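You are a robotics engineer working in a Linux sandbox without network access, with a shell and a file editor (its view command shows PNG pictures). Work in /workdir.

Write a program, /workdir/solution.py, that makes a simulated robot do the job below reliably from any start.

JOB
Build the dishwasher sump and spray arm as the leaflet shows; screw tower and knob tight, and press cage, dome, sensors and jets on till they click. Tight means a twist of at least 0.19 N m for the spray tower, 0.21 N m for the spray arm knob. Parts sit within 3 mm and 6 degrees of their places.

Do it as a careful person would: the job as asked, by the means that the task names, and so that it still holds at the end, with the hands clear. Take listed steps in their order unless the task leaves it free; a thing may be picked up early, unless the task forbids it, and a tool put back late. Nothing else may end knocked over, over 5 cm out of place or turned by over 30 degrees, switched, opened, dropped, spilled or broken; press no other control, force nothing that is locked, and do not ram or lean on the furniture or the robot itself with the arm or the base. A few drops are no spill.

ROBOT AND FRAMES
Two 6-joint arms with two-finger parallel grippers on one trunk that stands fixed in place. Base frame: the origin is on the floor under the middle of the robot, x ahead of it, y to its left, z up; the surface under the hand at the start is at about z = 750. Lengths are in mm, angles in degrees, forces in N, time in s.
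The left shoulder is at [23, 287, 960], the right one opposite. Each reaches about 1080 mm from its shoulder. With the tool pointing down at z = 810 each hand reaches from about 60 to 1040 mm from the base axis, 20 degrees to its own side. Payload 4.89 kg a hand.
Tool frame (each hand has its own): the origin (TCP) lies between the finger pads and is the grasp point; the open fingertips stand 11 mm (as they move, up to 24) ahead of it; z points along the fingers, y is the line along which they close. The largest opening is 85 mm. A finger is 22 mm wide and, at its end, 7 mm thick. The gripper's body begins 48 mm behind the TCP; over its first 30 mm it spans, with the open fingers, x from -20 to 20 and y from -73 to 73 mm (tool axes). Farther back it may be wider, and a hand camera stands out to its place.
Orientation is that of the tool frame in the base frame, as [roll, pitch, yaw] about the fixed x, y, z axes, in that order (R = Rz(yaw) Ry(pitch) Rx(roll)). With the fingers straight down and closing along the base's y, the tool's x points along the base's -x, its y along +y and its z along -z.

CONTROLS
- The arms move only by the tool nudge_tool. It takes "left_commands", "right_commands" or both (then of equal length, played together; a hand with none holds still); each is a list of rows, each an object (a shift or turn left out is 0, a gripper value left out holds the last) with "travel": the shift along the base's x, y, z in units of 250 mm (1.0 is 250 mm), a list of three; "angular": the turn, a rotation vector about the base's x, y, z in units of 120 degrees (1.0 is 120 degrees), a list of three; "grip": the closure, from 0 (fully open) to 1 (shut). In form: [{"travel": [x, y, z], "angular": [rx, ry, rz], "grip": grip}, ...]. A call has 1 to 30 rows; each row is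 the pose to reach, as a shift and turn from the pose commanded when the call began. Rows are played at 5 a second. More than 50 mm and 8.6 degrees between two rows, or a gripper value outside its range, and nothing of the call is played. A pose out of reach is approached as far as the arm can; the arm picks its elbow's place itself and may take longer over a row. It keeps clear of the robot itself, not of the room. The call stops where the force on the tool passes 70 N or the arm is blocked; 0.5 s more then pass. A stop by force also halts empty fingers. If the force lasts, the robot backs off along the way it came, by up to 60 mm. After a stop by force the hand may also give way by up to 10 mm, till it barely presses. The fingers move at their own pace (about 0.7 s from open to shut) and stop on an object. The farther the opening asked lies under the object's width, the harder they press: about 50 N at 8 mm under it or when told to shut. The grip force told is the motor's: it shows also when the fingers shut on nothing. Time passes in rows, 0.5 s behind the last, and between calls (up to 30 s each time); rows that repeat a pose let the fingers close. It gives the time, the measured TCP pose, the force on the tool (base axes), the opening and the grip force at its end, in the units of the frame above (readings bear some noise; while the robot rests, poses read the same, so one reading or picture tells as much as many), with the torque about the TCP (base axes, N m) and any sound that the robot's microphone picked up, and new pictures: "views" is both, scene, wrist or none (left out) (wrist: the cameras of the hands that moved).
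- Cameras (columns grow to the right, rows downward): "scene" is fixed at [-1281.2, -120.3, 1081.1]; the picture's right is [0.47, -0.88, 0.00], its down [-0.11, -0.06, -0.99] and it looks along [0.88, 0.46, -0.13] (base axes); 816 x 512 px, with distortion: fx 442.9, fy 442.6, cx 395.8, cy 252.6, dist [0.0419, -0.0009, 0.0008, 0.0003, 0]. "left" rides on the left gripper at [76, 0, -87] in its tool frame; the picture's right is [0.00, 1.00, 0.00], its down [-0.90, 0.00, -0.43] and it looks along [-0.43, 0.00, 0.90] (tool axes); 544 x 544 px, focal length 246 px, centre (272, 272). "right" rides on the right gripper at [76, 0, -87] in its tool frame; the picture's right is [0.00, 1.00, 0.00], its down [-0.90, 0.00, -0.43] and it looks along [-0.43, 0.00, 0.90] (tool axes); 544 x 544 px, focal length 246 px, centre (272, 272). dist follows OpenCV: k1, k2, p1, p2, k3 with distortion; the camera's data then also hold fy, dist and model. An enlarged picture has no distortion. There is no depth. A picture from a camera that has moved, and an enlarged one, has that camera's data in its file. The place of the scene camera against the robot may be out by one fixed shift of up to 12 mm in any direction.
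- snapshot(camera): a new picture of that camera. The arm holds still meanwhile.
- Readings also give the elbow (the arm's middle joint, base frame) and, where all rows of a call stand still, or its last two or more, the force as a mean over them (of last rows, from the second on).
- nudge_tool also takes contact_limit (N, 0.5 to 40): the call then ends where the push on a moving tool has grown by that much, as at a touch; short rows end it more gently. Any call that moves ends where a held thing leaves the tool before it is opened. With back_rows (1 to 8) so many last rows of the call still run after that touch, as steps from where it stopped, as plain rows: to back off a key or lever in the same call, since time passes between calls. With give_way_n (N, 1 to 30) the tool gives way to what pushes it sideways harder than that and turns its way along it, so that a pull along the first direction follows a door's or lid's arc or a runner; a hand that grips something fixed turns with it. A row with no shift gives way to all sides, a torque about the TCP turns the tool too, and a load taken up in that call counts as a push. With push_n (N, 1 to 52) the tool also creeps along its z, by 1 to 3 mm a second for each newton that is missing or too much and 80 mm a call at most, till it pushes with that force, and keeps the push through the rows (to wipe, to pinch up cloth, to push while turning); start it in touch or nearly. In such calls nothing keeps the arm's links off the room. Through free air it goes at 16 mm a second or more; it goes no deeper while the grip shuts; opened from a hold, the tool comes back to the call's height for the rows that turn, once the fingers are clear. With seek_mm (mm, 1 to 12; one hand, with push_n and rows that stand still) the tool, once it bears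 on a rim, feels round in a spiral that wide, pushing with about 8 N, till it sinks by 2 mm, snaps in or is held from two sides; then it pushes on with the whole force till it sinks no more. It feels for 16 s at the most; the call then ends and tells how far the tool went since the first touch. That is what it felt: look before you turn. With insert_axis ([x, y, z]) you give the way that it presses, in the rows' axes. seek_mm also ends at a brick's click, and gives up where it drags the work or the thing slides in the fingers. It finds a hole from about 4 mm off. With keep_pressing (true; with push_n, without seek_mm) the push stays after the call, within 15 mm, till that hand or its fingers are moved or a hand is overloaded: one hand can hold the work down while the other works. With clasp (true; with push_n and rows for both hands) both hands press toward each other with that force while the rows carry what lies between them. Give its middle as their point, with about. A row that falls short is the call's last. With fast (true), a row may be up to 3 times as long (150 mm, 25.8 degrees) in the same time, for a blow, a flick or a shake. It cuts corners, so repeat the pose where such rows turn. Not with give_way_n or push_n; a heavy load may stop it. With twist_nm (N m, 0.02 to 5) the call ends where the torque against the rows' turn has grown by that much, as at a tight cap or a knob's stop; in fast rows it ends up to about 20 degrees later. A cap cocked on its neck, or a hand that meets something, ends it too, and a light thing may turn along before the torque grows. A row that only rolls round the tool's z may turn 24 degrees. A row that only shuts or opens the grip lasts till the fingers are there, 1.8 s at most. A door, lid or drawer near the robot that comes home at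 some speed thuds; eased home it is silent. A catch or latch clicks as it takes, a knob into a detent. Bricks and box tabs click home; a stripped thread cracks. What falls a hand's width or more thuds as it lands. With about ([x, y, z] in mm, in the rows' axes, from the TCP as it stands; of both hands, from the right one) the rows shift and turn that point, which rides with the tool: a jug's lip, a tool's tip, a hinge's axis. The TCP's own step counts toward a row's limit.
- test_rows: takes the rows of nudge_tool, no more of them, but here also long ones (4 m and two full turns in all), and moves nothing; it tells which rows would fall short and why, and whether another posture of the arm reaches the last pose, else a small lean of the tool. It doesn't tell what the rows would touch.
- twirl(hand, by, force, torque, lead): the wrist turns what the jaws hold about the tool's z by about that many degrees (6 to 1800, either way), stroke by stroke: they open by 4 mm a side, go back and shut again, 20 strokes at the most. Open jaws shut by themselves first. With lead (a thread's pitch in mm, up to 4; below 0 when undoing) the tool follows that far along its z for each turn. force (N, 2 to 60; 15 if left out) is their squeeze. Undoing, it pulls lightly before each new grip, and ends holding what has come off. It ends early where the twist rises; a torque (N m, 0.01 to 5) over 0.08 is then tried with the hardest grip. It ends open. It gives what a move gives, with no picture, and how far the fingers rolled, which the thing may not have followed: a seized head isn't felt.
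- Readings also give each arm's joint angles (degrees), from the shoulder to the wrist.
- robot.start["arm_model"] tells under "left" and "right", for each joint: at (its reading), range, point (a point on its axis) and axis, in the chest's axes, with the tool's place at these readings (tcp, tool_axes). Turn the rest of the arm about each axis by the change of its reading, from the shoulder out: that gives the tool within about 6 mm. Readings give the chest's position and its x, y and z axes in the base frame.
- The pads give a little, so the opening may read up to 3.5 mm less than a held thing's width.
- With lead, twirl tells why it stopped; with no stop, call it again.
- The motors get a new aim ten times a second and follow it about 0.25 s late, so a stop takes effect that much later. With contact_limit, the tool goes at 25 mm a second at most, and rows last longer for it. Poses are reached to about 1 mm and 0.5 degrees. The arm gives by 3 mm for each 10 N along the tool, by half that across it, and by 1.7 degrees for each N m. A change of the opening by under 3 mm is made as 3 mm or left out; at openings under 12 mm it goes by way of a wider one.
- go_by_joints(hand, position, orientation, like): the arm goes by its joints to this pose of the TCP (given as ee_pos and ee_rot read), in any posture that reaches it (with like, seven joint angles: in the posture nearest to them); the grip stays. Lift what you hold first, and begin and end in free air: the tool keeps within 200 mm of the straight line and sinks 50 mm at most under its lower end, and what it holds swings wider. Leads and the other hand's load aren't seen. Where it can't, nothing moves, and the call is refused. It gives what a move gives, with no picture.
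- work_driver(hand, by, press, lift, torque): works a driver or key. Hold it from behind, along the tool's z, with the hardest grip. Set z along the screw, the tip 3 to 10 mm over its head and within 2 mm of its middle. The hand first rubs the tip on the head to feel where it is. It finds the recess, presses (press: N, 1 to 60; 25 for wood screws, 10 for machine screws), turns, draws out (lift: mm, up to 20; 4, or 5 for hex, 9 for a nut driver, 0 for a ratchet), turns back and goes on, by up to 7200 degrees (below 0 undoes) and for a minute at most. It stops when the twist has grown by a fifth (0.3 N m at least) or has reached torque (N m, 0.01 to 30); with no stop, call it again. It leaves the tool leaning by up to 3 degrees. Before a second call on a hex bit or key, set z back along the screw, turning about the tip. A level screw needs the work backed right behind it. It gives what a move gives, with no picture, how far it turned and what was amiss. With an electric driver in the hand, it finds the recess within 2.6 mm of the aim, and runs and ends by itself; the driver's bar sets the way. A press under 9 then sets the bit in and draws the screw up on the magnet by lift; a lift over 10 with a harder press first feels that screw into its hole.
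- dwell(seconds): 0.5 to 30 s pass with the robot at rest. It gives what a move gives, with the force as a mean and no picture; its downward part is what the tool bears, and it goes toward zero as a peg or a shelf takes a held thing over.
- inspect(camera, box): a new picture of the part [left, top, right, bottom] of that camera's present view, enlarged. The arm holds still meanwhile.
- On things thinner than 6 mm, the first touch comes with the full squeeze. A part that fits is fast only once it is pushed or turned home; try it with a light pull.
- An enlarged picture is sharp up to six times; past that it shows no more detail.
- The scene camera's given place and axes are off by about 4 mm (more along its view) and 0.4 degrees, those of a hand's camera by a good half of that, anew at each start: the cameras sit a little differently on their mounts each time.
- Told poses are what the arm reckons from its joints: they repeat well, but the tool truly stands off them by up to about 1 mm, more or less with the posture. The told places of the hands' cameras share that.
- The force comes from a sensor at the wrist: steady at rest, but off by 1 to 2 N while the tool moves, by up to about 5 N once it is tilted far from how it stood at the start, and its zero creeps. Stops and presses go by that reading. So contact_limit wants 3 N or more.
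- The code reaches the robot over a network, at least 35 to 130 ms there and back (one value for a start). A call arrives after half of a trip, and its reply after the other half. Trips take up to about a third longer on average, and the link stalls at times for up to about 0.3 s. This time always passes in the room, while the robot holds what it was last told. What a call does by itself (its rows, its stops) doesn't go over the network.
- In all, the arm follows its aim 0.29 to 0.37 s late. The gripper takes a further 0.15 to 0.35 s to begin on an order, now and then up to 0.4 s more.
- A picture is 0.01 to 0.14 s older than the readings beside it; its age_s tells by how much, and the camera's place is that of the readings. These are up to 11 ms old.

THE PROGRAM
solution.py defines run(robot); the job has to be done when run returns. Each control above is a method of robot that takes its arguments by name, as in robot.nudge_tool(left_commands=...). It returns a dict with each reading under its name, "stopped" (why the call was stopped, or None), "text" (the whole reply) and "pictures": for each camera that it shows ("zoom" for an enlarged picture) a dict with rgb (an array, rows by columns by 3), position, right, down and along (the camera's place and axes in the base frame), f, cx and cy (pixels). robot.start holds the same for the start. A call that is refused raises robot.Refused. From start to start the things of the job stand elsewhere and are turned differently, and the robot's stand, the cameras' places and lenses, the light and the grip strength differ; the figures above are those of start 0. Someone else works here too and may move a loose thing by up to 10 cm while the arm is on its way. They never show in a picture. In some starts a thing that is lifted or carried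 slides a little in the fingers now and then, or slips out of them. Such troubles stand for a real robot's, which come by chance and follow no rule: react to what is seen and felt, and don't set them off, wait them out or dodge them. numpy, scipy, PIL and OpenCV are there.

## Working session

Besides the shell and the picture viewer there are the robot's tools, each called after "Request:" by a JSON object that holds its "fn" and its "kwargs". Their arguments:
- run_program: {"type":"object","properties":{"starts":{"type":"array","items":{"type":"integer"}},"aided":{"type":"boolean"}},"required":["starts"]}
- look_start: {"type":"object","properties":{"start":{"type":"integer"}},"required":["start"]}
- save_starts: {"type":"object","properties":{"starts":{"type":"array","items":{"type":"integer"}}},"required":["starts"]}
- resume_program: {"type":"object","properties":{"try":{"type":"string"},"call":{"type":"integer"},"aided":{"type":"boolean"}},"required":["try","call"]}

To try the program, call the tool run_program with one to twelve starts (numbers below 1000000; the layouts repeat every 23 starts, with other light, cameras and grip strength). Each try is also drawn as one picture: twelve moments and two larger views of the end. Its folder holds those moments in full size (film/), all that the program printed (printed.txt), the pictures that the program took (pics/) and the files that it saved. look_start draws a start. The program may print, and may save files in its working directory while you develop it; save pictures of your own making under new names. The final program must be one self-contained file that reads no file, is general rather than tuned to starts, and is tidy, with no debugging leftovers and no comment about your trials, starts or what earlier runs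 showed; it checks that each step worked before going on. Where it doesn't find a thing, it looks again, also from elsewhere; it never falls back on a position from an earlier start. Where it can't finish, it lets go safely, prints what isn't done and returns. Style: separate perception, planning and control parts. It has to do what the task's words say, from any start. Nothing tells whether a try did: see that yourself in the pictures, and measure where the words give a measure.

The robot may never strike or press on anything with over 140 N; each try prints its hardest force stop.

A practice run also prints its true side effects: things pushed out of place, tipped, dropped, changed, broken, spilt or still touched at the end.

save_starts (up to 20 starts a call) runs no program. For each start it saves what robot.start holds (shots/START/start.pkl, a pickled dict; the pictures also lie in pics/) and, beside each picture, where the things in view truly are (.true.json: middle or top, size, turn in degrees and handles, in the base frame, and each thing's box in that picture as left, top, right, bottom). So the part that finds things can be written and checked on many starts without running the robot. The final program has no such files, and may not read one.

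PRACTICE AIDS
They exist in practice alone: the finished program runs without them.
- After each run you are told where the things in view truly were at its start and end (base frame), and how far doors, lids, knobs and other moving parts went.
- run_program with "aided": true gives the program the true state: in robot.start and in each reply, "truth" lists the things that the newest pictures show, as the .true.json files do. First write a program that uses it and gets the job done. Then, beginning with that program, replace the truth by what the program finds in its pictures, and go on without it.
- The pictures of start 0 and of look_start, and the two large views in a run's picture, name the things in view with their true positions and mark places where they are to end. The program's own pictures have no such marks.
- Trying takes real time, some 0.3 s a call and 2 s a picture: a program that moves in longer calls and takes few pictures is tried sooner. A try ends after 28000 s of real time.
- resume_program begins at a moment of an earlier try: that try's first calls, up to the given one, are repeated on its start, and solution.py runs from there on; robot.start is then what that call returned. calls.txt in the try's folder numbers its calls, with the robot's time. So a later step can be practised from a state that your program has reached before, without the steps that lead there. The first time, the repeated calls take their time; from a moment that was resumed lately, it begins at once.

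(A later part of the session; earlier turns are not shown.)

Request:
{"fn": "run_program", "kwargs": {"starts": [138,141,144,145,154,155,139,140,142,143,146,158], "aided": true}}

```text
start 138: the program ran to its end; ended at 2073 s after 825 calls; force stops 0; side effects: none; picture: runs/037_start138/film.png
truly, at the start (base frame, mm): sump housing middle [681.0, -22.0, 784.0], turned -135.0 degrees; check ball middle [903.0, 282.0, 767.0], turned -25.0 degrees; overfill float middle [796.0, 199.0, 768.0], turned -135.0 degrees; sump screen middle [911.0, 116.0, 765.0], turned -45.0 degrees; diverter disc middle [395.0, -223.0, 769.0], turned 107.0 degrees; fine filter middle [552.0, -255.0, 775.0], turned -135.0 degrees; coarse filter middle [487.0, -329.0, 782.0], turned 90.0 degrees; arm bearing ring middle [515.0, -151.0, 762.0], turned -34.0 degrees; lower spray arm middle [799.0, -137.0, 761.0], turned -135.0 degrees; ball cage middle [881.0, 195.0, 770.0], turned -72.0 degrees; float dome middle [752.0, 156.0, 775.0], turned -135.0 degrees; turbidity sensor middle [472.0, -112.0, 773.0], turned -179.0 degrees; heat sensor middle [310.0, -189.0, 762.0], turned 137.0 degrees; spray tower middle [610.0, -197.0, 797.0], turned -135.0 degrees; spray arm knob middle [491.0, -204.0, 766.0], turned 65.0 degrees; blue spray jet middle [844.0, 168.0, 765.0], turned 54.0 degrees
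truly, at the end (base frame, mm): sump housing middle [681.0, -22.0, 784.0], turned -135.0 degrees; check ball middle [757.0, -3.0, 803.0], turned -45.0 degrees; overfill float middle [716.0, 43.0, 807.0], turned -135.0 degrees; sump screen middle [668.0, -9.0, 793.0], turned -135.0 degrees; fine filter middle [627.0, -31.0, 811.0], turned 151.0 degrees; coarse filter middle [641.0, 17.0, 811.0], turned -135.0 degrees; arm bearing ring middle [697.0, -38.0, 847.0], turned -34.0 degrees; lower spray arm middle [743.0, -23.0, 822.0], turned -75.0 degrees; ball cage middle [757.0, -3.0, 806.0], turned -69.0 degrees; float dome middle [715.0, 43.0, 808.0], turned -150.0 degrees; turbidity sensor middle [661.0, -98.0, 804.0], turned -135.0 degrees; heat sensor middle [616.0, -58.0, 800.0], turned 43.0 degrees; spray tower middle [696.0, -38.0, 839.0], turned 81.0 degrees; spray arm knob middle [491.0, -204.0, 766.0], turned 65.0 degrees; blue spray jet middle [835.0, 183.0, 765.0], turned 43.0 degrees; blue spray jet middle [846.0, 290.0, 765.0], turned -42.0 degrees
SKIPPED fine filter fine filter went wrong 6 times
SKIPPED coarse filter coarse filter went wrong 6 times
Stopped: spray arm went wrong 6 times.
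Not done: fine filter, coarse filter, spray arm, knob, orange jet, orange jet, blue jet, blue jet.
calls 825 t 2073.3 cpu 707

start 141: the program ran to its end; ended at 2763 s after 1279 calls; force stops 0; side effects: none; picture: runs/037_start141/film.png
truly, at the start (base frame, mm): sump housing middle [612.0, -12.0, 784.0], turned -135.0 degrees; check ball middle [815.0, 305.0, 767.0], turned -34.0 degrees; overfill float middle [726.0, 199.0, 768.0], turned -135.0 degrees; sump screen middle [840.0, 116.0, 765.0], turned -45.0 degrees; diverter disc middle [315.0, -192.0, 769.0], turned -24.0 degrees; fine filter middle [481.0, -255.0, 775.0], turned -135.0 degrees; coarse filter middle [423.0, -313.0, 782.0], turned -135.0 degrees; arm bearing ring middle [377.0, -178.0, 762.0], turned 136.0 degrees; lower spray arm middle [723.0, -142.0, 761.0], turned -135.0 degrees; ball cage middle [758.0, 260.0, 770.0], turned -117.0 degrees; float dome middle [682.0, 155.0, 775.0], turned -135.0 degrees; turbidity sensor middle [352.0, -98.0, 766.0], turned -78.0 degrees; heat sensor middle [472.0, -356.0, 759.0], turned -65.0 degrees; spray tower middle [539.0, -197.0, 797.0], turned -135.0 degrees; spray arm knob middle [399.0, -224.0, 766.0], turned -135.0 degrees; blue spray jet middle [828.0, 264.0, 765.0], turned -56.0 degrees
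truly, at the end (base frame, mm): sump housing middle [612.0, -12.0, 784.0], turned -135.0 degrees; check ball middle [688.0, 8.0, 803.0], turned -128.0 degrees; overfill float middle [646.0, 53.0, 807.0], turned -134.0 degrees; sump screen middle [599.0, 1.0, 793.0], turned -134.0 degrees; diverter disc middle [510.0, -57.0, 761.0], turned 99.0 degrees; fine filter middle [573.0, 28.0, 803.0], turned -135.0 degrees; coarse filter middle [572.0, 28.0, 814.0], turned -134.0 degrees; lower spray arm middle [628.0, -28.0, 861.0], turned 147.0 degrees; ball cage middle [688.0, 9.0, 806.0], turned -123.0 degrees; float dome middle [645.0, 54.0, 808.0], turned -174.0 degrees; turbidity sensor middle [593.0, -88.0, 804.0], turned -135.0 degrees; heat sensor middle [547.0, -49.0, 800.0], turned -134.0 degrees; spray tower middle [627.0, -27.0, 838.0], turned 83.0 degrees; spray arm knob middle [628.0, -28.0, 886.0], turned 95.0 degrees; blue spray jet middle [777.0, 198.0, 765.0], turned -135.0 degrees; orange spray jet middle [847.0, 170.0, 765.0], turned -34.0 degrees
SKIPPED diverter disc diverter disc went wrong 6 times
Stopped: knob went wrong 6 times.
Not done: diverter disc, knob, orange jet, orange jet, blue jet, blue jet.
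calls 1279 t 2763.2 cpu 230

start 144: the program ran to its end; ended at 2024 s after 986 calls; force stops 0; side effects: none; picture: runs/037_start144/film.png
truly, at the start (base frame, mm): sump housing middle [637.0, 158.0, 784.0], turned -137.0 degrees; check ball middle [867.0, 458.0, 767.0], turned 10.0 degrees; overfill float middle [949.0, 369.0, 768.0], turned -3.0 degrees; sump screen middle [870.0, 296.0, 765.0], turned -45.0 degrees; diverter disc middle [361.0, -47.0, 769.0], turned 66.0 degrees; fine filter middle [506.0, -69.0, 775.0], turned 80.0 degrees; coarse filter middle [445.0, -148.0, 782.0], turned 165.0 degrees; arm bearing ring middle [430.0, 18.0, 762.0], turned 50.0 degrees; lower spray arm middle [745.0, 12.0, 761.0], turned -134.0 degrees; ball cage middle [778.0, 424.0, 770.0], turned 125.0 degrees; float dome middle [712.0, 335.0, 775.0], turned -135.0 degrees; turbidity sensor middle [470.0, 67.0, 773.0], turned 77.0 degrees; heat sensor middle [366.0, 18.0, 767.0], turned -152.0 degrees; spray tower middle [574.0, -20.0, 797.0], turned -135.0 degrees; spray arm knob middle [434.0, -47.0, 766.0], turned -135.0 degrees; blue spray jet middle [728.0, 381.0, 765.0], turned -94.0 degrees
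truly, at the end (base frame, mm): sump housing middle [637.0, 158.0, 784.0], turned -137.0 degrees; check ball middle [715.0, 174.0, 803.0], turned -80.0 degrees; overfill float middle [673.0, 221.0, 807.0], turned -20.0 degrees; sump screen middle [624.0, 171.0, 793.0], turned -137.0 degrees; fine filter middle [599.0, 199.0, 803.0], turned 80.0 degrees; coarse filter middle [503.0, 64.0, 783.0], turned 171.0 degrees; arm bearing ring middle [602.0, 124.0, 791.0], turned 53.0 degrees; lower spray arm middle [653.0, 142.0, 853.0], turned -135.0 degrees; ball cage middle [714.0, 175.0, 806.0], turned 155.0 degrees; float dome middle [674.0, 222.0, 808.0], turned -151.0 degrees; turbidity sensor middle [615.0, 82.0, 804.0], turned 45.0 degrees; heat sensor middle [571.0, 123.0, 800.0], turned 42.0 degrees; spray tower middle [652.0, 142.0, 838.0], turned 96.0 degrees; spray arm knob middle [652.0, 142.0, 877.0], turned 78.0 degrees; blue spray jet middle [721.0, 209.0, 865.0], turned 4.0 degrees; blue spray jet middle [585.0, 75.0, 865.0], turned 62.0 degrees
SKIPPED coarse filter coarse filter went wrong 6 times
SKIPPED bearing ring bearing ring went wrong 6 times
Not done: coarse filter, bearing ring.
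calls 986 t 2024.2 cpu 359

start 145: the program ran to its end; ended at 1699 s after 746 calls; force stops 1, the hardest at 70 N; side effects: none; picture: runs/037_start145/film.png
truly, at the start (base frame, mm): sump housing middle [706.0, 26.0, 784.0], turned -133.0 degrees; check ball middle [1002.0, 245.0, 767.0], turned -16.0 degrees; overfill float middle [832.0, 235.0, 768.0], turned -135.0 degrees; sump screen middle [946.0, 151.0, 765.0], turned -45.0 degrees; diverter disc middle [437.0, -151.0, 769.0], turned -15.0 degrees; fine filter middle [573.0, -199.0, 775.0], turned 136.0 degrees; coarse filter middle [542.0, -284.0, 782.0], turned -42.0 degrees; arm bearing ring middle [561.0, -116.0, 762.0], turned -152.0 degrees; lower spray arm middle [871.0, -77.0, 761.0], turned -135.0 degrees; ball cage middle [874.0, 277.0, 770.0], turned -135.0 degrees; float dome middle [788.0, 191.0, 775.0], turned -135.0 degrees; turbidity sensor middle [513.0, -86.0, 773.0], turned -13.0 degrees; heat sensor middle [631.0, -225.0, 767.0], turned -97.0 degrees; spray tower middle [645.0, -161.0, 797.0], turned -135.0 degrees; spray arm knob middle [505.0, -188.0, 766.0], turned -135.0 degrees; blue spray jet middle [891.0, 334.0, 765.0], turned -140.0 degrees
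truly, at the end (base frame, mm): sump housing middle [706.0, 25.0, 784.0], turned -133.0 degrees; check ball middle [781.0, 47.0, 803.0], turned -61.0 degrees; overfill float middle [737.0, 92.0, 807.0], turned -137.0 degrees; sump screen middle [692.0, 38.0, 793.0], turned -133.0 degrees; fine filter middle [666.0, 64.0, 803.0], turned 110.0 degrees; coarse filter middle [666.0, 64.0, 814.0], turned 46.0 degrees; arm bearing ring middle [722.0, 10.0, 847.0], turned 80.0 degrees; lower spray arm middle [721.0, 10.0, 861.0], turned -112.0 degrees; ball cage middle [782.0, 48.0, 806.0], turned -135.0 degrees; float dome middle [738.0, 91.0, 808.0], turned -149.0 degrees; turbidity sensor middle [688.0, -52.0, 804.0], turned 48.0 degrees; heat sensor middle [642.0, -14.0, 800.0], turned 46.0 degrees; spray tower middle [722.0, 10.0, 838.0], turned 78.0 degrees; spray arm knob middle [505.0, -188.0, 766.0], turned -135.0 degrees; blue spray jet middle [891.0, 334.0, 765.0], turned -140.0 degrees; blue spray jet middle [928.0, 267.0, 765.0], turned 24.0 degrees
Stopped: the spray arm is nowhere to be seen.
Not done: spray arm, knob, orange jet, orange jet, blue jet, blue jet.
calls 746 t 1698.6 cpu 416

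start 154: the program ran to its end; ended at 1854 s after 969 calls; force stops 0; side effects: none; picture: runs/037_start154/film.png
truly, at the start (base frame, mm): sump housing middle [574.0, 87.0, 784.0], turned -134.0 degrees; check ball middle [773.0, 411.0, 767.0], turned -55.0 degrees; overfill float middle [685.0, 321.0, 768.0], turned 85.0 degrees; sump screen middle [805.0, 222.0, 765.0], turned -45.0 degrees; diverter disc middle [311.0, -71.0, 768.0], turned -124.0 degrees; fine filter middle [439.0, -143.0, 775.0], turned -136.0 degrees; coarse filter middle [378.0, -214.0, 782.0], turned -177.0 degrees; arm bearing ring middle [417.0, -53.0, 762.0], turned -136.0 degrees; lower spray arm middle [727.0, 2.0, 761.0], turned -135.0 degrees; ball cage middle [733.0, 348.0, 770.0], turned -135.0 degrees; float dome middle [646.0, 261.0, 775.0], turned -135.0 degrees; turbidity sensor middle [347.0, 4.0, 773.0], turned 172.0 degrees; heat sensor middle [266.0, -110.0, 767.0], turned -97.0 degrees; spray tower middle [498.0, -86.0, 797.0], turned -136.0 degrees; spray arm knob middle [381.0, -88.0, 766.0], turned -134.0 degrees; blue spray jet middle [813.0, 329.0, 765.0], turned 17.0 degrees
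truly, at the end (base frame, mm): sump housing middle [577.0, 89.0, 784.0], turned -141.0 degrees; check ball middle [655.0, 100.0, 803.0], turned -150.0 degrees; overfill float middle [617.0, 150.0, 807.0], turned 78.0 degrees; sump screen middle [565.0, 104.0, 793.0], turned -140.0 degrees; fine filter middle [542.0, 132.0, 803.0], turned -144.0 degrees; coarse filter middle [541.0, 132.0, 814.0], turned -141.0 degrees; arm bearing ring middle [590.0, 72.0, 847.0], turned 150.0 degrees; lower spray arm middle [591.0, 72.0, 861.0], turned 47.0 degrees; ball cage middle [655.0, 101.0, 806.0], turned -99.0 degrees; float dome middle [618.0, 150.0, 808.0], turned -127.0 degrees; turbidity sensor middle [549.0, 16.0, 804.0], turned -142.0 degrees; heat sensor middle [475.0, 14.0, 762.0], turned -113.0 degrees; spray tower middle [590.0, 72.0, 838.0], turned 83.0 degrees; spray arm knob middle [590.0, 72.0, 877.0], turned 54.0 degrees; blue spray jet middle [526.0, 3.0, 873.0], turned -72.0 degrees; blue spray jet middle [656.0, 142.0, 873.0], turned 123.0 degrees
SKIPPED heat sensor heat sensor went wrong 6 times
Not done: heat sensor.
calls 969 t 1853.5 cpu 271

start 155: the program ran to its end; ended at 1926 s after 825 calls; force stops 0; side effects: su ball on the floor; picture: runs/037_start155/film.png
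truly, at the start (base frame, mm): sump housing middle [684.0, -14.0, 784.0], turned -132.0 degrees; check ball middle [878.0, 281.0, 767.0], turned -135.0 degrees; overfill float middle [796.0, 199.0, 768.0], turned -135.0 degrees; sump screen middle [911.0, 116.0, 765.0], turned -45.0 degrees; diverter disc middle [390.0, -207.0, 769.0], turned -135.0 degrees; fine filter middle [551.0, -255.0, 775.0], turned -135.0 degrees; coarse filter middle [493.0, -313.0, 782.0], turned -135.0 degrees; arm bearing ring middle [456.0, -179.0, 762.0], turned -127.0 degrees; lower spray arm middle [799.0, -137.0, 761.0], turned -135.0 degrees; ball cage middle [839.0, 242.0, 770.0], turned -135.0 degrees; float dome middle [752.0, 155.0, 775.0], turned -135.0 degrees; turbidity sensor middle [472.0, -111.0, 773.0], turned -176.0 degrees; heat sensor middle [331.0, -183.0, 759.0], turned 120.0 degrees; spray tower middle [609.0, -197.0, 797.0], turned -135.0 degrees; spray arm knob middle [439.0, -248.0, 766.0], turned -60.0 degrees; blue spray jet middle [928.0, 242.0, 765.0], turned 118.0 degrees
truly, at the end (base frame, mm): sump housing middle [684.0, -14.0, 784.0], turned -132.0 degrees; check ball middle [883.0, 252.0, 9.0], turned 149.0 degrees; overfill float middle [715.0, 52.0, 807.0], turned -135.0 degrees; sump screen middle [670.0, -2.0, 793.0], turned -133.0 degrees; diverter disc middle [700.0, -30.0, 811.0], turned -132.0 degrees; fine filter middle [643.0, 24.0, 803.0], turned -131.0 degrees; coarse filter middle [642.0, 24.0, 814.0], turned 47.0 degrees; arm bearing ring middle [700.0, -29.0, 847.0], turned -126.0 degrees; lower spray arm middle [711.0, -82.0, 814.0], turned -180.0 degrees; ball cage middle [759.0, 9.0, 806.0], turned -141.0 degrees; float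 dome middle [715.0, 52.0, 808.0], turned 96.0 degrees; turbidity sensor middle [667.0, -92.0, 804.0], turned -132.0 degrees; heat sensor middle [620.0, -54.0, 800.0], turned -133.0 degrees; spray tower middle [700.0, -29.0, 838.0], turned 79.0 degrees; spray arm knob middle [439.0, -248.0, 766.0], turned -60.0 degrees; blue spray jet middle [928.0, 242.0, 765.0], turned 118.0 degrees
SKIPPED ball the ball is nowhere to be seen
SKIPPED fine filter fine filter went wrong 6 times
Stopped: spray arm went wrong 6 times.
Not done: ball, fine filter, spray arm, knob, orange jet, orange jet, blue jet, blue jet.
calls 825 t 1925.5 cpu 543

start 139: the program ran to its end; ended at 439 s after 227 calls; force stops 0; side effects: su dome is still touched; picture: runs/037_start139/film.png
truly, at the start (base frame, mm): sump housing middle [614.0, 48.0, 784.0], turned -135.0 degrees; check ball middle [900.0, 271.0, 767.0], turned 103.0 degrees; overfill float middle [735.0, 284.0, 768.0], turned -147.0 degrees; sump screen middle [830.0, 179.0, 765.0], turned -57.0 degrees; diverter disc middle [315.0, -161.0, 769.0], turned 147.0 degrees; fine filter middle [481.0, -184.0, 775.0], turned -135.0 degrees; coarse filter middle [423.0, -242.0, 782.0], turned -135.0 degrees; arm bearing ring middle [457.0, -95.0, 762.0], turned -135.0 degrees; lower spray arm middle [728.0, -67.0, 761.0], turned -135.0 degrees; ball cage middle [782.0, 339.0, 770.0], turned 157.0 degrees; float dome middle [683.0, 250.0, 775.0], turned -147.0 degrees; turbidity sensor middle [343.0, -115.0, 773.0], turned -125.0 degrees; heat sensor middle [305.0, -55.0, 759.0], turned 168.0 degrees; spray tower middle [539.0, -126.0, 797.0], turned -135.0 degrees; spray arm knob middle [399.0, -153.0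, 766.0], turned -135.0 degrees; blue spray jet middle [861.0, 323.0, 765.0], turned 28.0 degrees
truly, at the end (base frame, mm): sump housing middle [614.0, 48.0, 784.0], turned -135.0 degrees; check ball middle [691.0, 67.0, 803.0], turned 28.0 degrees; overfill float middle [604.0, 135.0, 798.0], turned 5.0 degrees; sump screen middle [830.0, 179.0, 765.0], turned -57.0 degrees; diverter disc middle [315.0, -161.0, 769.0], turned 147.0 degrees; fine filter middle [481.0, -184.0, 775.0], turned -135.0 degrees; coarse filter middle [423.0, -242.0, 782.0], turned -135.0 degrees; arm bearing ring middle [457.0, -95.0, 762.0], turned -135.0 degrees; lower spray arm middle [728.0, -67.0, 761.0], turned -135.0 degrees; ball cage middle [782.0, 339.0, 770.0], turned 157.0 degrees; float dome middle [734.0, 274.0, 843.0], turned -149.0 degrees; turbidity sensor middle [343.0, -115.0, 773.0], turned -125.0 degrees; heat sensor middle [305.0, -55.0, 759.0], turned 168.0 degrees; spray tower middle [539.0, -126.0, 797.0], turned -135.0 degrees; spray arm knob middle [399.0, -153.0, 766.0], turned -135.0 degrees; blue spray jet middle [861.0, 323.0, 765.0], turned 28.0 degrees
SKIPPED float float went wrong 6 times
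Stopped: dome went wrong 6 times.
clearing the left hand: there is no room to put it down
Not done: float, dome, cage, heat sensor, turbidity sensor, screen, diverter disc, tower, fine filter, coarse filter, bearing ring, spray arm, knob, orange jet, orange jet, blue jet, blue jet.
calls 227 t 439.2 cpu 82

start 140: the program ran to its end; ended at 1809 s after 952 calls; force stops 0; side effects: none; picture: runs/037_start140/film.png
truly, at the start (base frame, mm): sump housing middle [600.0, 57.0, 784.0], turned -138.0 degrees; check ball middle [902.0, 283.0, 767.0], turned 74.0 degrees; overfill float middle [716.0, 272.0, 768.0], turned -75.0 degrees; sump screen middle [840.0, 187.0, 765.0], turned -45.0 degrees; diverter disc middle [320.0, -136.0, 769.0], turned -135.0 degrees; fine filter middle [481.0, -184.0, 775.0], turned -135.0 degrees; coarse filter middle [423.0, -242.0, 782.0], turned -135.0 degrees; arm bearing ring middle [457.0, -95.0, 762.0], turned -135.0 degrees; lower spray arm middle [722.0, -77.0, 761.0], turned -134.0 degrees; ball cage middle [768.0, 312.0, 770.0], turned -135.0 degrees; float dome middle [682.0, 226.0, 775.0], turned -135.0 degrees; turbidity sensor middle [430.0, -20.0, 773.0], turned -135.0 degrees; heat sensor middle [373.0, -76.0, 770.0], turned -135.0 degrees; spray tower middle [539.0, -126.0, 797.0], turned -135.0 degrees; spray arm knob middle [372.0, -191.0, 766.0], turned -20.0 degrees; blue spray jet middle [731.0, 348.0, 757.0], turned -56.0 degrees
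truly, at the end (base frame, mm): sump housing middle [600.0, 57.0, 784.0], turned -138.0 degrees; check ball middle [677.0, 73.0, 803.0], turned -51.0 degrees; overfill float middle [637.0, 120.0, 807.0], turned -76.0 degrees; sump screen middle [588.0, 70.0, 793.0], turned -138.0 degrees; diverter disc middle [615.0, 40.0, 811.0], turned -137.0 degrees; fine filter middle [563.0, 98.0, 803.0], turned -135.0 degrees; coarse filter middle [564.0, 99.0, 814.0], turned 42.0 degrees; arm bearing ring middle [614.0, 40.0, 847.0], turned -169.0 degrees; lower spray arm middle [615.0, 40.0, 861.0], turned -138.0 degrees; ball cage middle [677.0, 73.0, 806.0], turned -135.0 degrees; float dome middle [637.0, 120.0, 808.0], turned -151.0 degrees; turbidity sensor middle [576.0, -19.0, 804.0], turned -137.0 degrees; heat sensor middle [533.0, 23.0, 800.0], turned 41.0 degrees; spray tower middle [615.0, 40.0, 838.0], turned 92.0 degrees; spray arm knob middle [615.0, 40.0, 877.0], turned 83.0 degrees; blue spray jet middle [685.0, 105.0, 872.0], turned 34.0 degrees
All parts are fitted.
calls 952 t 1808.7 cpu 189

start 142: the program ran to its end; ended at 1023 s after 490 calls; force stops 0; side effects: none; picture: runs/037_start142/film.png
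truly, at the start (base frame, mm): sump housing middle [651.0, 89.0, 784.0], turned -134.0 degrees; check ball middle [853.0, 365.0, 767.0], turned -157.0 degrees; overfill float middle [742.0, 316.0, 768.0], turned 122.0 degrees; sump screen middle [875.0, 222.0, 765.0], turned -45.0 degrees; diverter disc middle [361.0, -77.0, 769.0], turned -143.0 degrees; fine filter middle [516.0, -149.0, 775.0], turned -135.0 degrees; coarse filter middle [458.0, -207.0, 782.0], turned -135.0 degrees; arm bearing ring middle [492.0, -60.0, 762.0], turned -135.0 degrees; lower spray arm middle [764.0, -31.0, 761.0], turned -135.0 degrees; ball cage middle [803.0, 348.0, 770.0], turned -135.0 degrees; float dome middle [766.0, 235.0, 775.0], turned 139.0 degrees; turbidity sensor middle [465.0, 15.0, 773.0], turned -135.0 degrees; heat sensor middle [411.0, 40.0, 759.0], turned 163.0 degrees; spray tower middle [574.0, -91.0, 797.0], turned -135.0 degrees; spray arm knob middle [433.0, -140.0, 766.0], turned -94.0 degrees; blue spray jet middle [930.0, 310.0, 765.0], turned 131.0 degrees
truly, at the end (base frame, mm): sump housing middle [651.0, 89.0, 784.0], turned -134.0 degrees; check ball middle [727.0, 108.0, 803.0], turned -142.0 degrees; overfill float middle [683.0, 154.0, 807.0], turned 122.0 degrees; sump screen middle [637.0, 101.0, 793.0], turned -133.0 degrees; diverter disc middle [593.0, 20.0, 797.0], turned 95.0 degrees; fine filter middle [516.0, -149.0, 775.0], turned -135.0 degrees; coarse filter middle [458.0, -207.0, 782.0], turned -135.0 degrees; arm bearing ring middle [492.0, -60.0, 762.0], turned -135.0 degrees; lower spray arm middle [764.0, -31.0, 761.0], turned -135.0 degrees; ball cage middle [727.0, 110.0, 806.0], turned -135.0 degrees; float dome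 middle [683.0, 154.0, 808.0], turned 109.0 degrees; turbidity sensor middle [632.0, 12.0, 804.0], turned -134.0 degrees; heat sensor middle [586.0, 51.0, 800.0], turned 45.0 degrees; spray tower middle [612.0, -36.0, 796.0], turned -80.0 degrees; spray arm knob middle [433.0, -140.0, 766.0], turned -94.0 degrees; blue spray jet middle [930.0, 310.0, 765.0], turned 131.0 degrees
SKIPPED diverter disc diverter disc went wrong 6 times
Stopped: tower went wrong 6 times.
Not done: diverter disc, tower, fine filter, coarse filter, bearing ring, spray arm, knob, orange jet, orange jet, blue jet, blue jet.
calls 490 t 1023.0 cpu 279

start 143: the program ran to its end; ended at 2036 s after 783 calls; force stops 0; side effects: su thermistor on the floor; picture: runs/037_start143/film.png
truly, at the start (base frame, mm): sump housing middle [686.0, 60.0, 784.0], turned -135.0 degrees; check ball middle [915.0, 343.0, 767.0], turned -69.0 degrees; overfill float middle [876.0, 258.0, 768.0], turned 165.0 degrees; sump screen middle [911.0, 187.0, 765.0], turned -45.0 degrees; diverter disc middle [391.0, -112.0, 769.0], turned -21.0 degrees; fine filter middle [552.0, -185.0, 775.0], turned -135.0 degrees; coarse filter middle [495.0, -243.0, 782.0], turned -135.0 degrees; arm bearing ring middle [528.0, -96.0, 762.0], turned -135.0 degrees; lower spray arm middle [787.0, -93.0, 761.0], turned -136.0 degrees; ball cage middle [792.0, 294.0, 770.0], turned 75.0 degrees; float dome middle [752.0, 226.0, 775.0], turned -135.0 degrees; turbidity sensor middle [500.0, -21.0, 773.0], turned -135.0 degrees; heat sensor middle [453.0, 7.0, 759.0], turned 124.0 degrees; spray tower middle [610.0, -126.0, 797.0], turned -135.0 degrees; spray arm knob middle [478.0, -117.0, 766.0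], turned 33.0 degrees; blue spray jet middle [859.0, 314.0, 765.0], turned -143.0 degrees
truly, at the end (base frame, mm): sump housing middle [686.0, 60.0, 784.0], turned -135.0 degrees; check ball middle [763.0, 79.0, 803.0], turned -158.0 degrees; overfill float middle [720.0, 125.0, 807.0], turned 135.0 degrees; sump screen middle [673.0, 72.0, 793.0], turned -135.0 degrees; arm bearing ring middle [702.0, 44.0, 847.0], turned -122.0 degrees; lower spray arm middle [702.0, 44.0, 861.0], turned 84.0 degrees; ball cage middle [766.0, 108.0, 805.0], turned 76.0 degrees; float dome middle [720.0, 125.0, 808.0], turned -120.0 degrees; turbidity sensor middle [666.0, -17.0, 804.0], turned -137.0 degrees; heat sensor middle [293.0, -229.0, 9.0], turned 158.0 degrees; spray tower middle [702.0, 44.0, 838.0], turned 86.0 degrees; spray arm knob middle [478.0, -117.0, 766.0], turned 33.0 degrees; blue spray jet middle [859.0, 314.0, 765.0], turned -143.0 degrees; blue spray jet middle [835.0, 227.0, 765.0], turned -135.0 degrees; orange spray jet middle [715.0, 262.0, 757.0], turned 79.0 degrees; orange spray jet middle [1006.0, 244.0, 765.0], turned 65.0 degrees
SKIPPED cage cage went wrong 6 times
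SKIPPED heat sensor the heat sensor is nowhere to be seen
Stopped: the spray arm is nowhere to be seen.
Not done: cage, heat sensor, spray arm, knob, orange jet, orange jet, blue jet, blue jet.
calls 783 t 2036.1 cpu 675

start 146: the program ran to its end; ended at 1710 s after 890 calls; force stops 0; side effects: none; picture: runs/037_start146/film.png
truly, at the start (base frame, mm): sump housing middle [614.0, 48.0, 784.0], turned -135.0 degrees; check ball middle [791.0, 372.0, 767.0], turned -142.0 degrees; overfill float middle [736.0, 279.0, 768.0], turned 130.0 degrees; sump screen middle [840.0, 187.0, 765.0], turned -45.0 degrees; diverter disc middle [316.0, -158.0, 769.0], turned -24.0 degrees; fine filter middle [481.0, -184.0, 775.0], turned -135.0 degrees; coarse filter middle [423.0, -242.0, 782.0], turned -135.0 degrees; arm bearing ring middle [457.0, -95.0, 762.0], turned -135.0 degrees; lower spray arm middle [728.0, -67.0, 761.0], turned -135.0 degrees; ball cage middle [768.0, 312.0, 770.0], turned -135.0 degrees; float dome middle [682.0, 226.0, 775.0], turned -135.0 degrees; turbidity sensor middle [430.0, -20.0, 773.0], turned -135.0 degrees; heat sensor middle [334.0, -37.0, 759.0], turned 96.0 degrees; spray tower middle [539.0, -126.0, 797.0], turned -135.0 degrees; spray arm knob middle [378.0, -134.0, 766.0], turned 94.0 degrees; blue spray jet middle [825.0, 327.0, 765.0], turned 137.0 degrees
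truly, at the end (base frame, mm): sump housing middle [614.0, 48.0, 784.0], turned -135.0 degrees; check ball middle [690.0, 68.0, 803.0], turned 158.0 degrees; overfill float middle [648.0, 113.0, 807.0], turned 81.0 degrees; sump screen middle [600.0, 61.0, 793.0], turned -136.0 degrees; fine filter middle [575.0, 87.0, 803.0], turned -135.0 degrees; coarse filter middle [448.0, -193.0, 783.0], turned -126.0 degrees; arm bearing ring middle [630.0, 32.0, 847.0], turned -135.0 degrees; lower spray arm middle [632.0, -18.0, 814.0], turned 174.0 degrees; ball cage middle [690.0, 68.0, 806.0], turned 108.0 degrees; float dome middle [648.0, 113.0, 808.0], turned -15.0 degrees; turbidity sensor middle [594.0, -28.0, 804.0], turned -135.0 degrees; heat sensor middle [549.0, 11.0, 800.0], turned 45.0 degrees; spray tower middle [629.0, 32.0, 838.0], turned 148.0 degrees; spray arm knob middle [378.0, -134.0, 766.0], turned 94.0 degrees; blue spray jet middle [825.0, 327.0, 765.0], turned 137.0 degrees; blue spray jet middle [764.0, 227.0, 765.0], turned -135.0 degrees
SKIPPED coarse filter coarse filter went wrong 6 times
Stopped: spray arm went wrong 6 times.
Not done: coarse filter, spray arm, knob, orange jet, orange jet, blue jet, blue jet.
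calls 890 t 1710.1 cpu 252

start 158: the program ran to its end; ended at 1780 s after 762 calls; force stops 0; side effects: dish sponge was pushed out of place; su arm is still touched; picture: runs/037_start158/film.png
truly, at the start (base frame, mm): sump housing middle [614.0, 48.0, 784.0], turned -135.0 degrees; check ball middle [830.0, 348.0, 767.0], turned -49.0 degrees; overfill float middle [726.0, 270.0, 768.0], turned -135.0 degrees; sump screen middle [840.0, 187.0, 765.0], turned -45.0 degrees; fine filter middle [481.0, -184.0, 775.0], turned -135.0 degrees; coarse filter middle [423.0, -242.0, 782.0], turned -135.0 degrees; arm bearing ring middle [457.0, -95.0, 762.0], turned -135.0 degrees; lower spray arm middle [747.0, -52.0, 761.0], turned -135.0 degrees; ball cage middle [768.0, 312.0, 770.0], turned -135.0 degrees; float dome middle [682.0, 226.0, 775.0], turned -135.0 degrees; turbidity sensor middle [390.0, -65.0, 773.0], turned -143.0 degrees; spray tower middle [539.0, -126.0, 797.0], turned -135.0 degrees; spray arm knob middle [375.0, -183.0, 766.0], turned -144.0 degrees; blue spray jet middle [731.0, 350.0, 757.0], turned -131.0 degrees; blue spray jet middle [775.0, 247.0, 765.0], turned 115.0 degrees; orange spray jet middle [733.0, 177.0, 765.0], turned -64.0 degrees
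truly, at the end (base frame, mm): sump housing middle [629.0, 58.0, 784.0], turned -128.0 degrees; check ball middle [704.0, 85.0, 803.0], turned -147.0 degrees; overfill float middle [655.0, 127.0, 807.0], turned -125.0 degrees; sump screen middle [614.0, 70.0, 793.0], turned -128.0 degrees; fine filter middle [583.0, 91.0, 813.0], turned -129.0 degrees; coarse filter middle [423.0, -242.0, 782.0], turned -135.0 degrees; arm bearing ring middle [457.0, -95.0, 762.0], turned -135.0 degrees; lower spray arm middle [382.0, -421.0, 1045.0], turned 167.0 degrees; ball cage middle [702.0, 87.0, 806.0], turned -128.0 degrees; float dome middle [655.0, 127.0, 808.0], turned 180.0 degrees; turbidity sensor middle [618.0, -20.0, 804.0], turned -129.0 degrees; heat sensor middle [587.0, -10.0, 795.0], turned 112.0 degrees; spray tower middle [646.0, 45.0, 838.0], turned 96.0 degrees; spray arm knob middle [379.0, -191.0, 766.0], turned -136.0 degrees; blue spray jet middle [731.0, 350.0, 757.0], turned -131.0 degrees; blue spray jet middle [775.0, 247.0, 765.0], turned 115.0 degrees
SKIPPED fine filter fine filter went wrong 6 times
SKIPPED coarse filter coarse filter went wrong 6 times
SKIPPED bearing ring bearing ring went wrong 6 times
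Stopped: the spray arm is nowhere to be seen.
Not done: fine filter, coarse filter, bearing ring, spray arm, knob, orange jet, orange jet, blue jet, blue jet.
calls 762 t 1779.8 cpu 544
```

```bash
cd /workdir
for s in 138 139 140 141 142 143 144 145 146 154 155 158; do echo "=== $s"; grep -A0 "DROPPED\|LANDED\|SKIPPED\|looking again\|Stopped" runs/037_start$s/notes.txt | sed 's/; looking again//' | awk '/LANDED/{if(l){l=0;next} l=1} !/LANDED/{l=0} {print}' | cut -c1-150 | uniq -c | sed 's/^ *1 //; s/^ *//' | grep -v "DROPPED\|slipped out" ; done
```

```text
=== 138
[79 p23] LANDED ((check ball [-327.8  -85.    15.9] 85))
--
[81 p24] LANDED ((check ball [-327.8  -85.    15.9] 85))
--
[155 p42] LANDED ((ball cage [-148.7   21.9   21.9] 8))
--
[157 p43] LANDED ((ball cage [-148.7   21.9   21.9] 8))
--
[480 p104] LANDED ((fine filter [ 44.6 -31.6  59.9] 94))
--
fine filter: a closer look does not show it
--
fine filter: a closer look does not show it
--
fine filter: it is not where it was
--
fine filter: it is not where it was
--
fine filter: it is not where it was
SKIPPED fine filter fine filter went wrong 6 times
--
coarse filter: it has not gone home
--
coarse filter: it has not gone home
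--
coarse filter: it has not gone home
--
coarse filter: it has not gone home
--
coarse filter: it has not gone home
--
coarse filter: it has not gone home
SKIPPED coarse filter coarse filter went wrong 6 times
--
[781 p185] LANDED ((lower spray arm [-43.4  44.3  70.9] 157))
--
spray arm: there was no room for the fingers
--
spray arm: there was no room for the fingers
--
spray arm: there was no room for the fingers
--
spray arm: there was no room for the fingers
--
spray arm: there was no room for the fingers
Stopped: spray arm went wrong 6 times.
=== 139
[50 p16] LANDED ((overfill float [-95.9 -30.6  52.6] 14))
--
[52 p17] LANDED ((overfill float [-95.9 -30.6  52.6] 14))
--
float: it has moved
--
float: it has moved
--
float: it is not where it was
--
float: it is not where it was
--
float: it is not where it was
SKIPPED float float went wrong 6 times
--
dome: it does not go into its place
--
dome: it does not go into its place
--
dome: it does not go into its place
--
dome: it does not go into its place
--
dome: it does not go into its place
--
dome: it does not go into its place
Stopped: dome went wrong 6 times.
=== 140
[75 p23] LANDED ((check ball [-167.3   36.2   16.2] 84))
--
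[77 p24] LANDED ((check ball [-167.3   36.2   16.2] 84))
--
[187 p50] LANDED ((heat sensor [ 58.3 -60.4  44.2] 90))
--
[189 p51] LANDED ((heat sensor [ 58.3 -60.4  44.2] 90))
--
turbidity sensor: it sits askew
--
[356 p90] LANDED ((diverter disc [219.2 -21.5  18.2] 0))
--
[358 p91] LANDED ((diverter disc [219.2 -21.5  18.2] 0))
--
[606 p136] LANDED ((lower spray arm [-191.    14.5   20.2] 0))
--
[829 p169] LANDED ()
--
[831 p170] LANDED ()
=== 141
[142 p37] LANDED ((ball cage [-272.1  -63.    20.1] 0))
--
[144 p38] LANDED ((ball cage [-272.1  -63.    20.1] 0))
--
turbidity sensor: it sits askew
--
[336 p84] LANDED ((sump screen [-150.9   33.3   35.1] 17))
--
[338 p85] LANDED ((sump screen [-150.9   33.3   35.1] 17))
--
screen: it is not where it was
--
[400 p102] LANDED ((diverter disc [104.3 -40.2  11.1] 121))
--
[402 p103] LANDED ((diverter disc [104.3 -40.2  11.1] 121))
--
diverter disc: a closer look does not show it
--
diverter disc: a closer look does not show it
--
diverter disc: there was no room for the fingers
--
diverter disc: there was no room for the fingers
--
diverter disc: there was no room for the fingers
SKIPPED diverter disc diverter disc went wrong 6 times
--
--
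[704 p170] LANDED ((spray arm knob [322.2  31.7  16.1] 180))
--
[706 p171] LANDED ((spray arm knob [322.2  31.7  16.1] 180))
--
knob: it does not run down its thread
--
knob: it does not run down its thread
--
knob: it does not run down its thread
--
knob: it does not run down its thread
--
knob: it does not run down its thread
Stopped: knob went wrong 6 times.
=== 142
[309 p72] LANDED ((sump screen [-109.2    7.9   49.8] 39))
--
[366 p88] LANDED ((diverter disc [92.9  1.4 45.8] 121))
--
[368 p89] LANDED ((diverter disc [92.9  1.4 45.8] 121))
--
diverter disc: the fingers did not close on it as they should
--
diverter disc: the fingers did not close on it as they should
--
diverter disc: the fingers did not close on it as they should
--
diverter disc: a closer look does not show it
--
diverter disc: a closer look does not show it
SKIPPED diverter disc diverter disc went wrong 6 times
--
[453 p115] LANDED ((spray tower [116.6  58.9  44.8] 16))
--
[455 p116] LANDED ((spray tower [116.6  58.9  44.8] 16))
--
tower: it is not where it was
--
tower: a closer look does not show it
--
tower: a closer look does not show it
--
tower: a closer look does not show it
--
tower: it is not where it was
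Stopped: tower went wrong 6 times.
=== 143
[53 p16] LANDED ((overfill float [-133.7   -4.3   19.9] 13))
--
[55 p17] LANDED ((overfill float [-133.7   -4.3   19.9] 13))
--
float: it does not go into its place
--
[189 p44] LANDED ((ball cage [-92.   21.9  54.9] 0))
--
[191 p45] LANDED ((ball cage [-92.   21.9  54.9] 0))
--
cage: it has moved
--
cage: it has moved
--
cage: it is not where it was
--
cage: there was no room for the fingers
--
cage: there was no room for the fingers
SKIPPED cage cage went wrong 6 times
--
[244 p61] LANDED ((heat sensor [ 481.4  -74.  -741.1] 90))
SKIPPED heat sensor the heat sensor is nowhere to be seen
--
[367 p97] LANDED ((sump screen [-42.5   0.6  74.9] 17))
--
[605 p142] LANDED ((arm bearing ring [220.5  -2.4  11.9] 0))
--
[607 p143] LANDED ((arm bearing ring [220.5  -2.4  11.9] 0))
--
[648 p154] LANDED ((lower spray arm [ -0.8  22.5 110.9] 0))
--
spray arm: the arm did not get to its goal
--
spray arm: the arm did not get to its goal
--
Stopped: the spray arm is nowhere to be seen.
=== 144
[52 p16] LANDED ((overfill float [-70.2 -22.1  57. ] 0))
--
[54 p17] LANDED ((overfill float [-70.2 -22.1  57. ] 0))
--
turbidity sensor: it has moved
--
turbidity sensor: it sits askew
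--
[357 p87] LANDED ((sump screen [ -0.4 -17.6  43. ] 0))
--
[359 p88] LANDED ((sump screen [ -0.4 -17.6  43. ] 0))
--
[547 p121] LANDED ((coarse filter [161.8 -22.8  33. ] 77))
--
[549 p122] LANDED ((coarse filter [161.8 -22.8  33. ] 77))
--
coarse filter: a closer look does not show it
--
coarse filter: a closer look does not show it
--
coarse filter: a closer look does not show it
--
coarse filter: a closer look does not show it
--
coarse filter: a closer look does not show it
SKIPPED coarse filter coarse filter went wrong 6 times
--
[611 p145] LANDED ((arm bearing ring [47.8  1.7 41. ] 175))
--
[613 p146] LANDED ((arm bearing ring [47.8  1.7 41. ] 175))
--
bearing ring: there was no room for the fingers
--
bearing ring: there was no room for the fingers
--
bearing ring: there was no room for the fingers
--
bearing ring: there was no room for the fingers
--
bearing ring: there was no room for the fingers
SKIPPED bearing ring bearing ring went wrong 6 times
--
[884 p196] LANDED ((blue spray jet [-206.   -86.8   15. ] 0))
--
[886 p197] LANDED ((blue spray jet [-206.   -86.8   15. ] 0))
=== 145
[53 p16] LANDED ((overfill float [-70.5 -21.8  56.7] 0))
--
[55 p17] LANDED ((overfill float [-70.5 -21.8  56.7] 0))
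--
float: it has moved
--
[471 p104] LANDED ((fine filter [164.4   0.8  24.7] 0))
--
[473 p105] LANDED ((fine filter [164.4   0.8  24.7] 0))
--
[565 p123] LANDED ((arm bearing ring [173.    3.3  11.7] 180))
--
[567 p124] LANDED ((arm bearing ring [173.    3.3  11.7] 180))
--
making room for the orange jet: the arm did not get to its goal
--
[636 p140] LANDED ((lower spray arm [  1.   21.8 110.7] 0))
--
spray arm: the arm did not get to its goal
--
Stopped: the spray arm is nowhere to be seen.
=== 146
dome: it has moved
--
[109 p32] LANDED ((float dome [-152.1  -15.9   29.4] 116))
--
[111 p33] LANDED ((float dome [-152.1  -15.9   29.4] 116))
--
[189 p53] LANDED ((ball cage [-124.6   -1.1   24.4] 72))
--
[191 p54] LANDED ((ball cage [-124.6   -1.1   24.4] 72))
--
turbidity sensor: it sits askew
--
[499 p128] LANDED ((spray tower [185.9  46.1  27.4] 109))
--
[501 p129] LANDED ((spray tower [185.9  46.1  27.4] 109))
--
[656 p155] LANDED ((coarse filter [  61.3 -120.7   22.4] 148))
--
[658 p156] LANDED ((coarse filter [  61.3 -120.7   22.4] 148))
--
coarse filter: it has moved
--
coarse filter: it has moved
--
coarse filter: it has moved
--
coarse filter: it has moved
--
coarse filter: it is not where it was
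SKIPPED coarse filter coarse filter went wrong 6 times
--
[849 p211] LANDED ((lower spray arm [33.9 59.6 63.4] 160))
--
spray arm: there was no room for the fingers
--
spray arm: there was no room for the fingers
--
spray arm: there was no room for the fingers
--
spray arm: there was no room for the fingers
--
spray arm: there was no room for the fingers
Stopped: spray arm went wrong 6 times.
=== 154
[143 p37] LANDED ((ball cage [-266.   -36.1   19.6] 0))
--
[145 p38] LANDED ((ball cage [-266.   -36.1   19.6] 0))
--
[219 p57] LANDED ((heat sensor [121.1 -20.5  11.6] 180))
--
[221 p58] LANDED ((heat sensor [121.1 -20.5  11.6] 180))
--
heat sensor: there was no room for the fingers
--
heat sensor: there was no room for the fingers
--
heat sensor: there was no room for the fingers
--
heat sensor: there was no room for the fingers
--
heat sensor: there was no room for the fingers
SKIPPED heat sensor heat sensor went wrong 6 times
--
[271 p77] LANDED ((turbidity sensor [ 156.6 -100.3   21.6] 90))
--
[357 p98] LANDED ((sump screen [-33.5  -5.9  74.6] 15))
--
fine filter: it has not gone home
--
fine filter: it has not gone home
--
[684 p164] LANDED ((spray arm knob [168.1  -1.5  15.6] 0))
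--
[686 p165] LANDED ((spray arm knob [168.1  -1.5  15.6] 0))
=== 155
[87 p23] LANDED ((check ball [-331.   -33.3 -741.8] 149))
--
[89 p24] LANDED ((check ball [-331.   -33.3 -741.8] 149))
SKIPPED ball the ball is nowhere to be seen
--
[171 p52] LANDED ((float dome [-224.   -46.4   26.2] 90))
--
[173 p53] LANDED ((float dome [-224.   -46.4   26.2] 90))
--
dome: it has moved
--
[419 p109] LANDED ((sump screen [-148.3   33.9   34.2] 18))
--
[421 p110] LANDED ((sump screen [-148.3   33.9   34.2] 18))
--
[587 p138] LANDED ((fine filter [  2.9 -54.1  62.2] 31))
--
fine filter: it is not where it was
--
fine filter: it is not where it was
--
fine filter: a closer look does not show it
--
fine filter: a closer look does not show it
--
fine filter: a closer look does not show it
SKIPPED fine filter fine filter went wrong 6 times
--
[784 p198] LANDED ((lower spray arm [31.4 65.7 63.2] 165))
--
spray arm: there was no room for the fingers
--
spray arm: there was no room for the fingers
--
spray arm: there was no room for the fingers
--
spray arm: there was no room for the fingers
--
spray arm: there was no room for the fingers
Stopped: spray arm went wrong 6 times.
=== 158
[107 p30] LANDED ((float dome [-70.3 -22.5  58.5] 0))
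--
[109 p31] LANDED ((float dome [-70.3 -22.5  58.5] 0))
--
[318 p79] LANDED ((sump screen [ -0.3 -18.9  42.5] 0))
--
[320 p80] LANDED ((sump screen [ -0.3 -18.9  42.5] 0))
--
[375 p91] LANDED ((diverter disc [188.6 -35.   17.5] 0))
--
[377 p92] LANDED ((diverter disc [188.6 -35.   17.5] 0))
--
[506 p111] LANDED ((fine filter [  1.9 -56.4  64.5] 48))
--
fine filter: a closer look does not show it
--
fine filter: there was no room for the fingers
--
fine filter: a closer look does not show it
--
fine filter: there was no room for the fingers
--
SKIPPED fine filter fine filter went wrong 6 times
--
coarse filter: it is not where it was
--
coarse filter: it is not where it was
--
coarse filter: it is not where it was
--
coarse filter: it is not where it was
--
coarse filter: it is not where it was
--
coarse filter: it is not where it was
SKIPPED coarse filter coarse filter went wrong 6 times
--
bearing ring: it is not where it was
--
bearing ring: it is not where it was
--
bearing ring: it is not where it was
--
bearing ring: it is not where it was
--
bearing ring: it is not where it was
--
bearing ring: it is not where it was
SKIPPED bearing ring bearing ring went wrong 6 times
--
spray arm: it is not where it was
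--
Stopped: the spray arm is nowhere to be seen.
```

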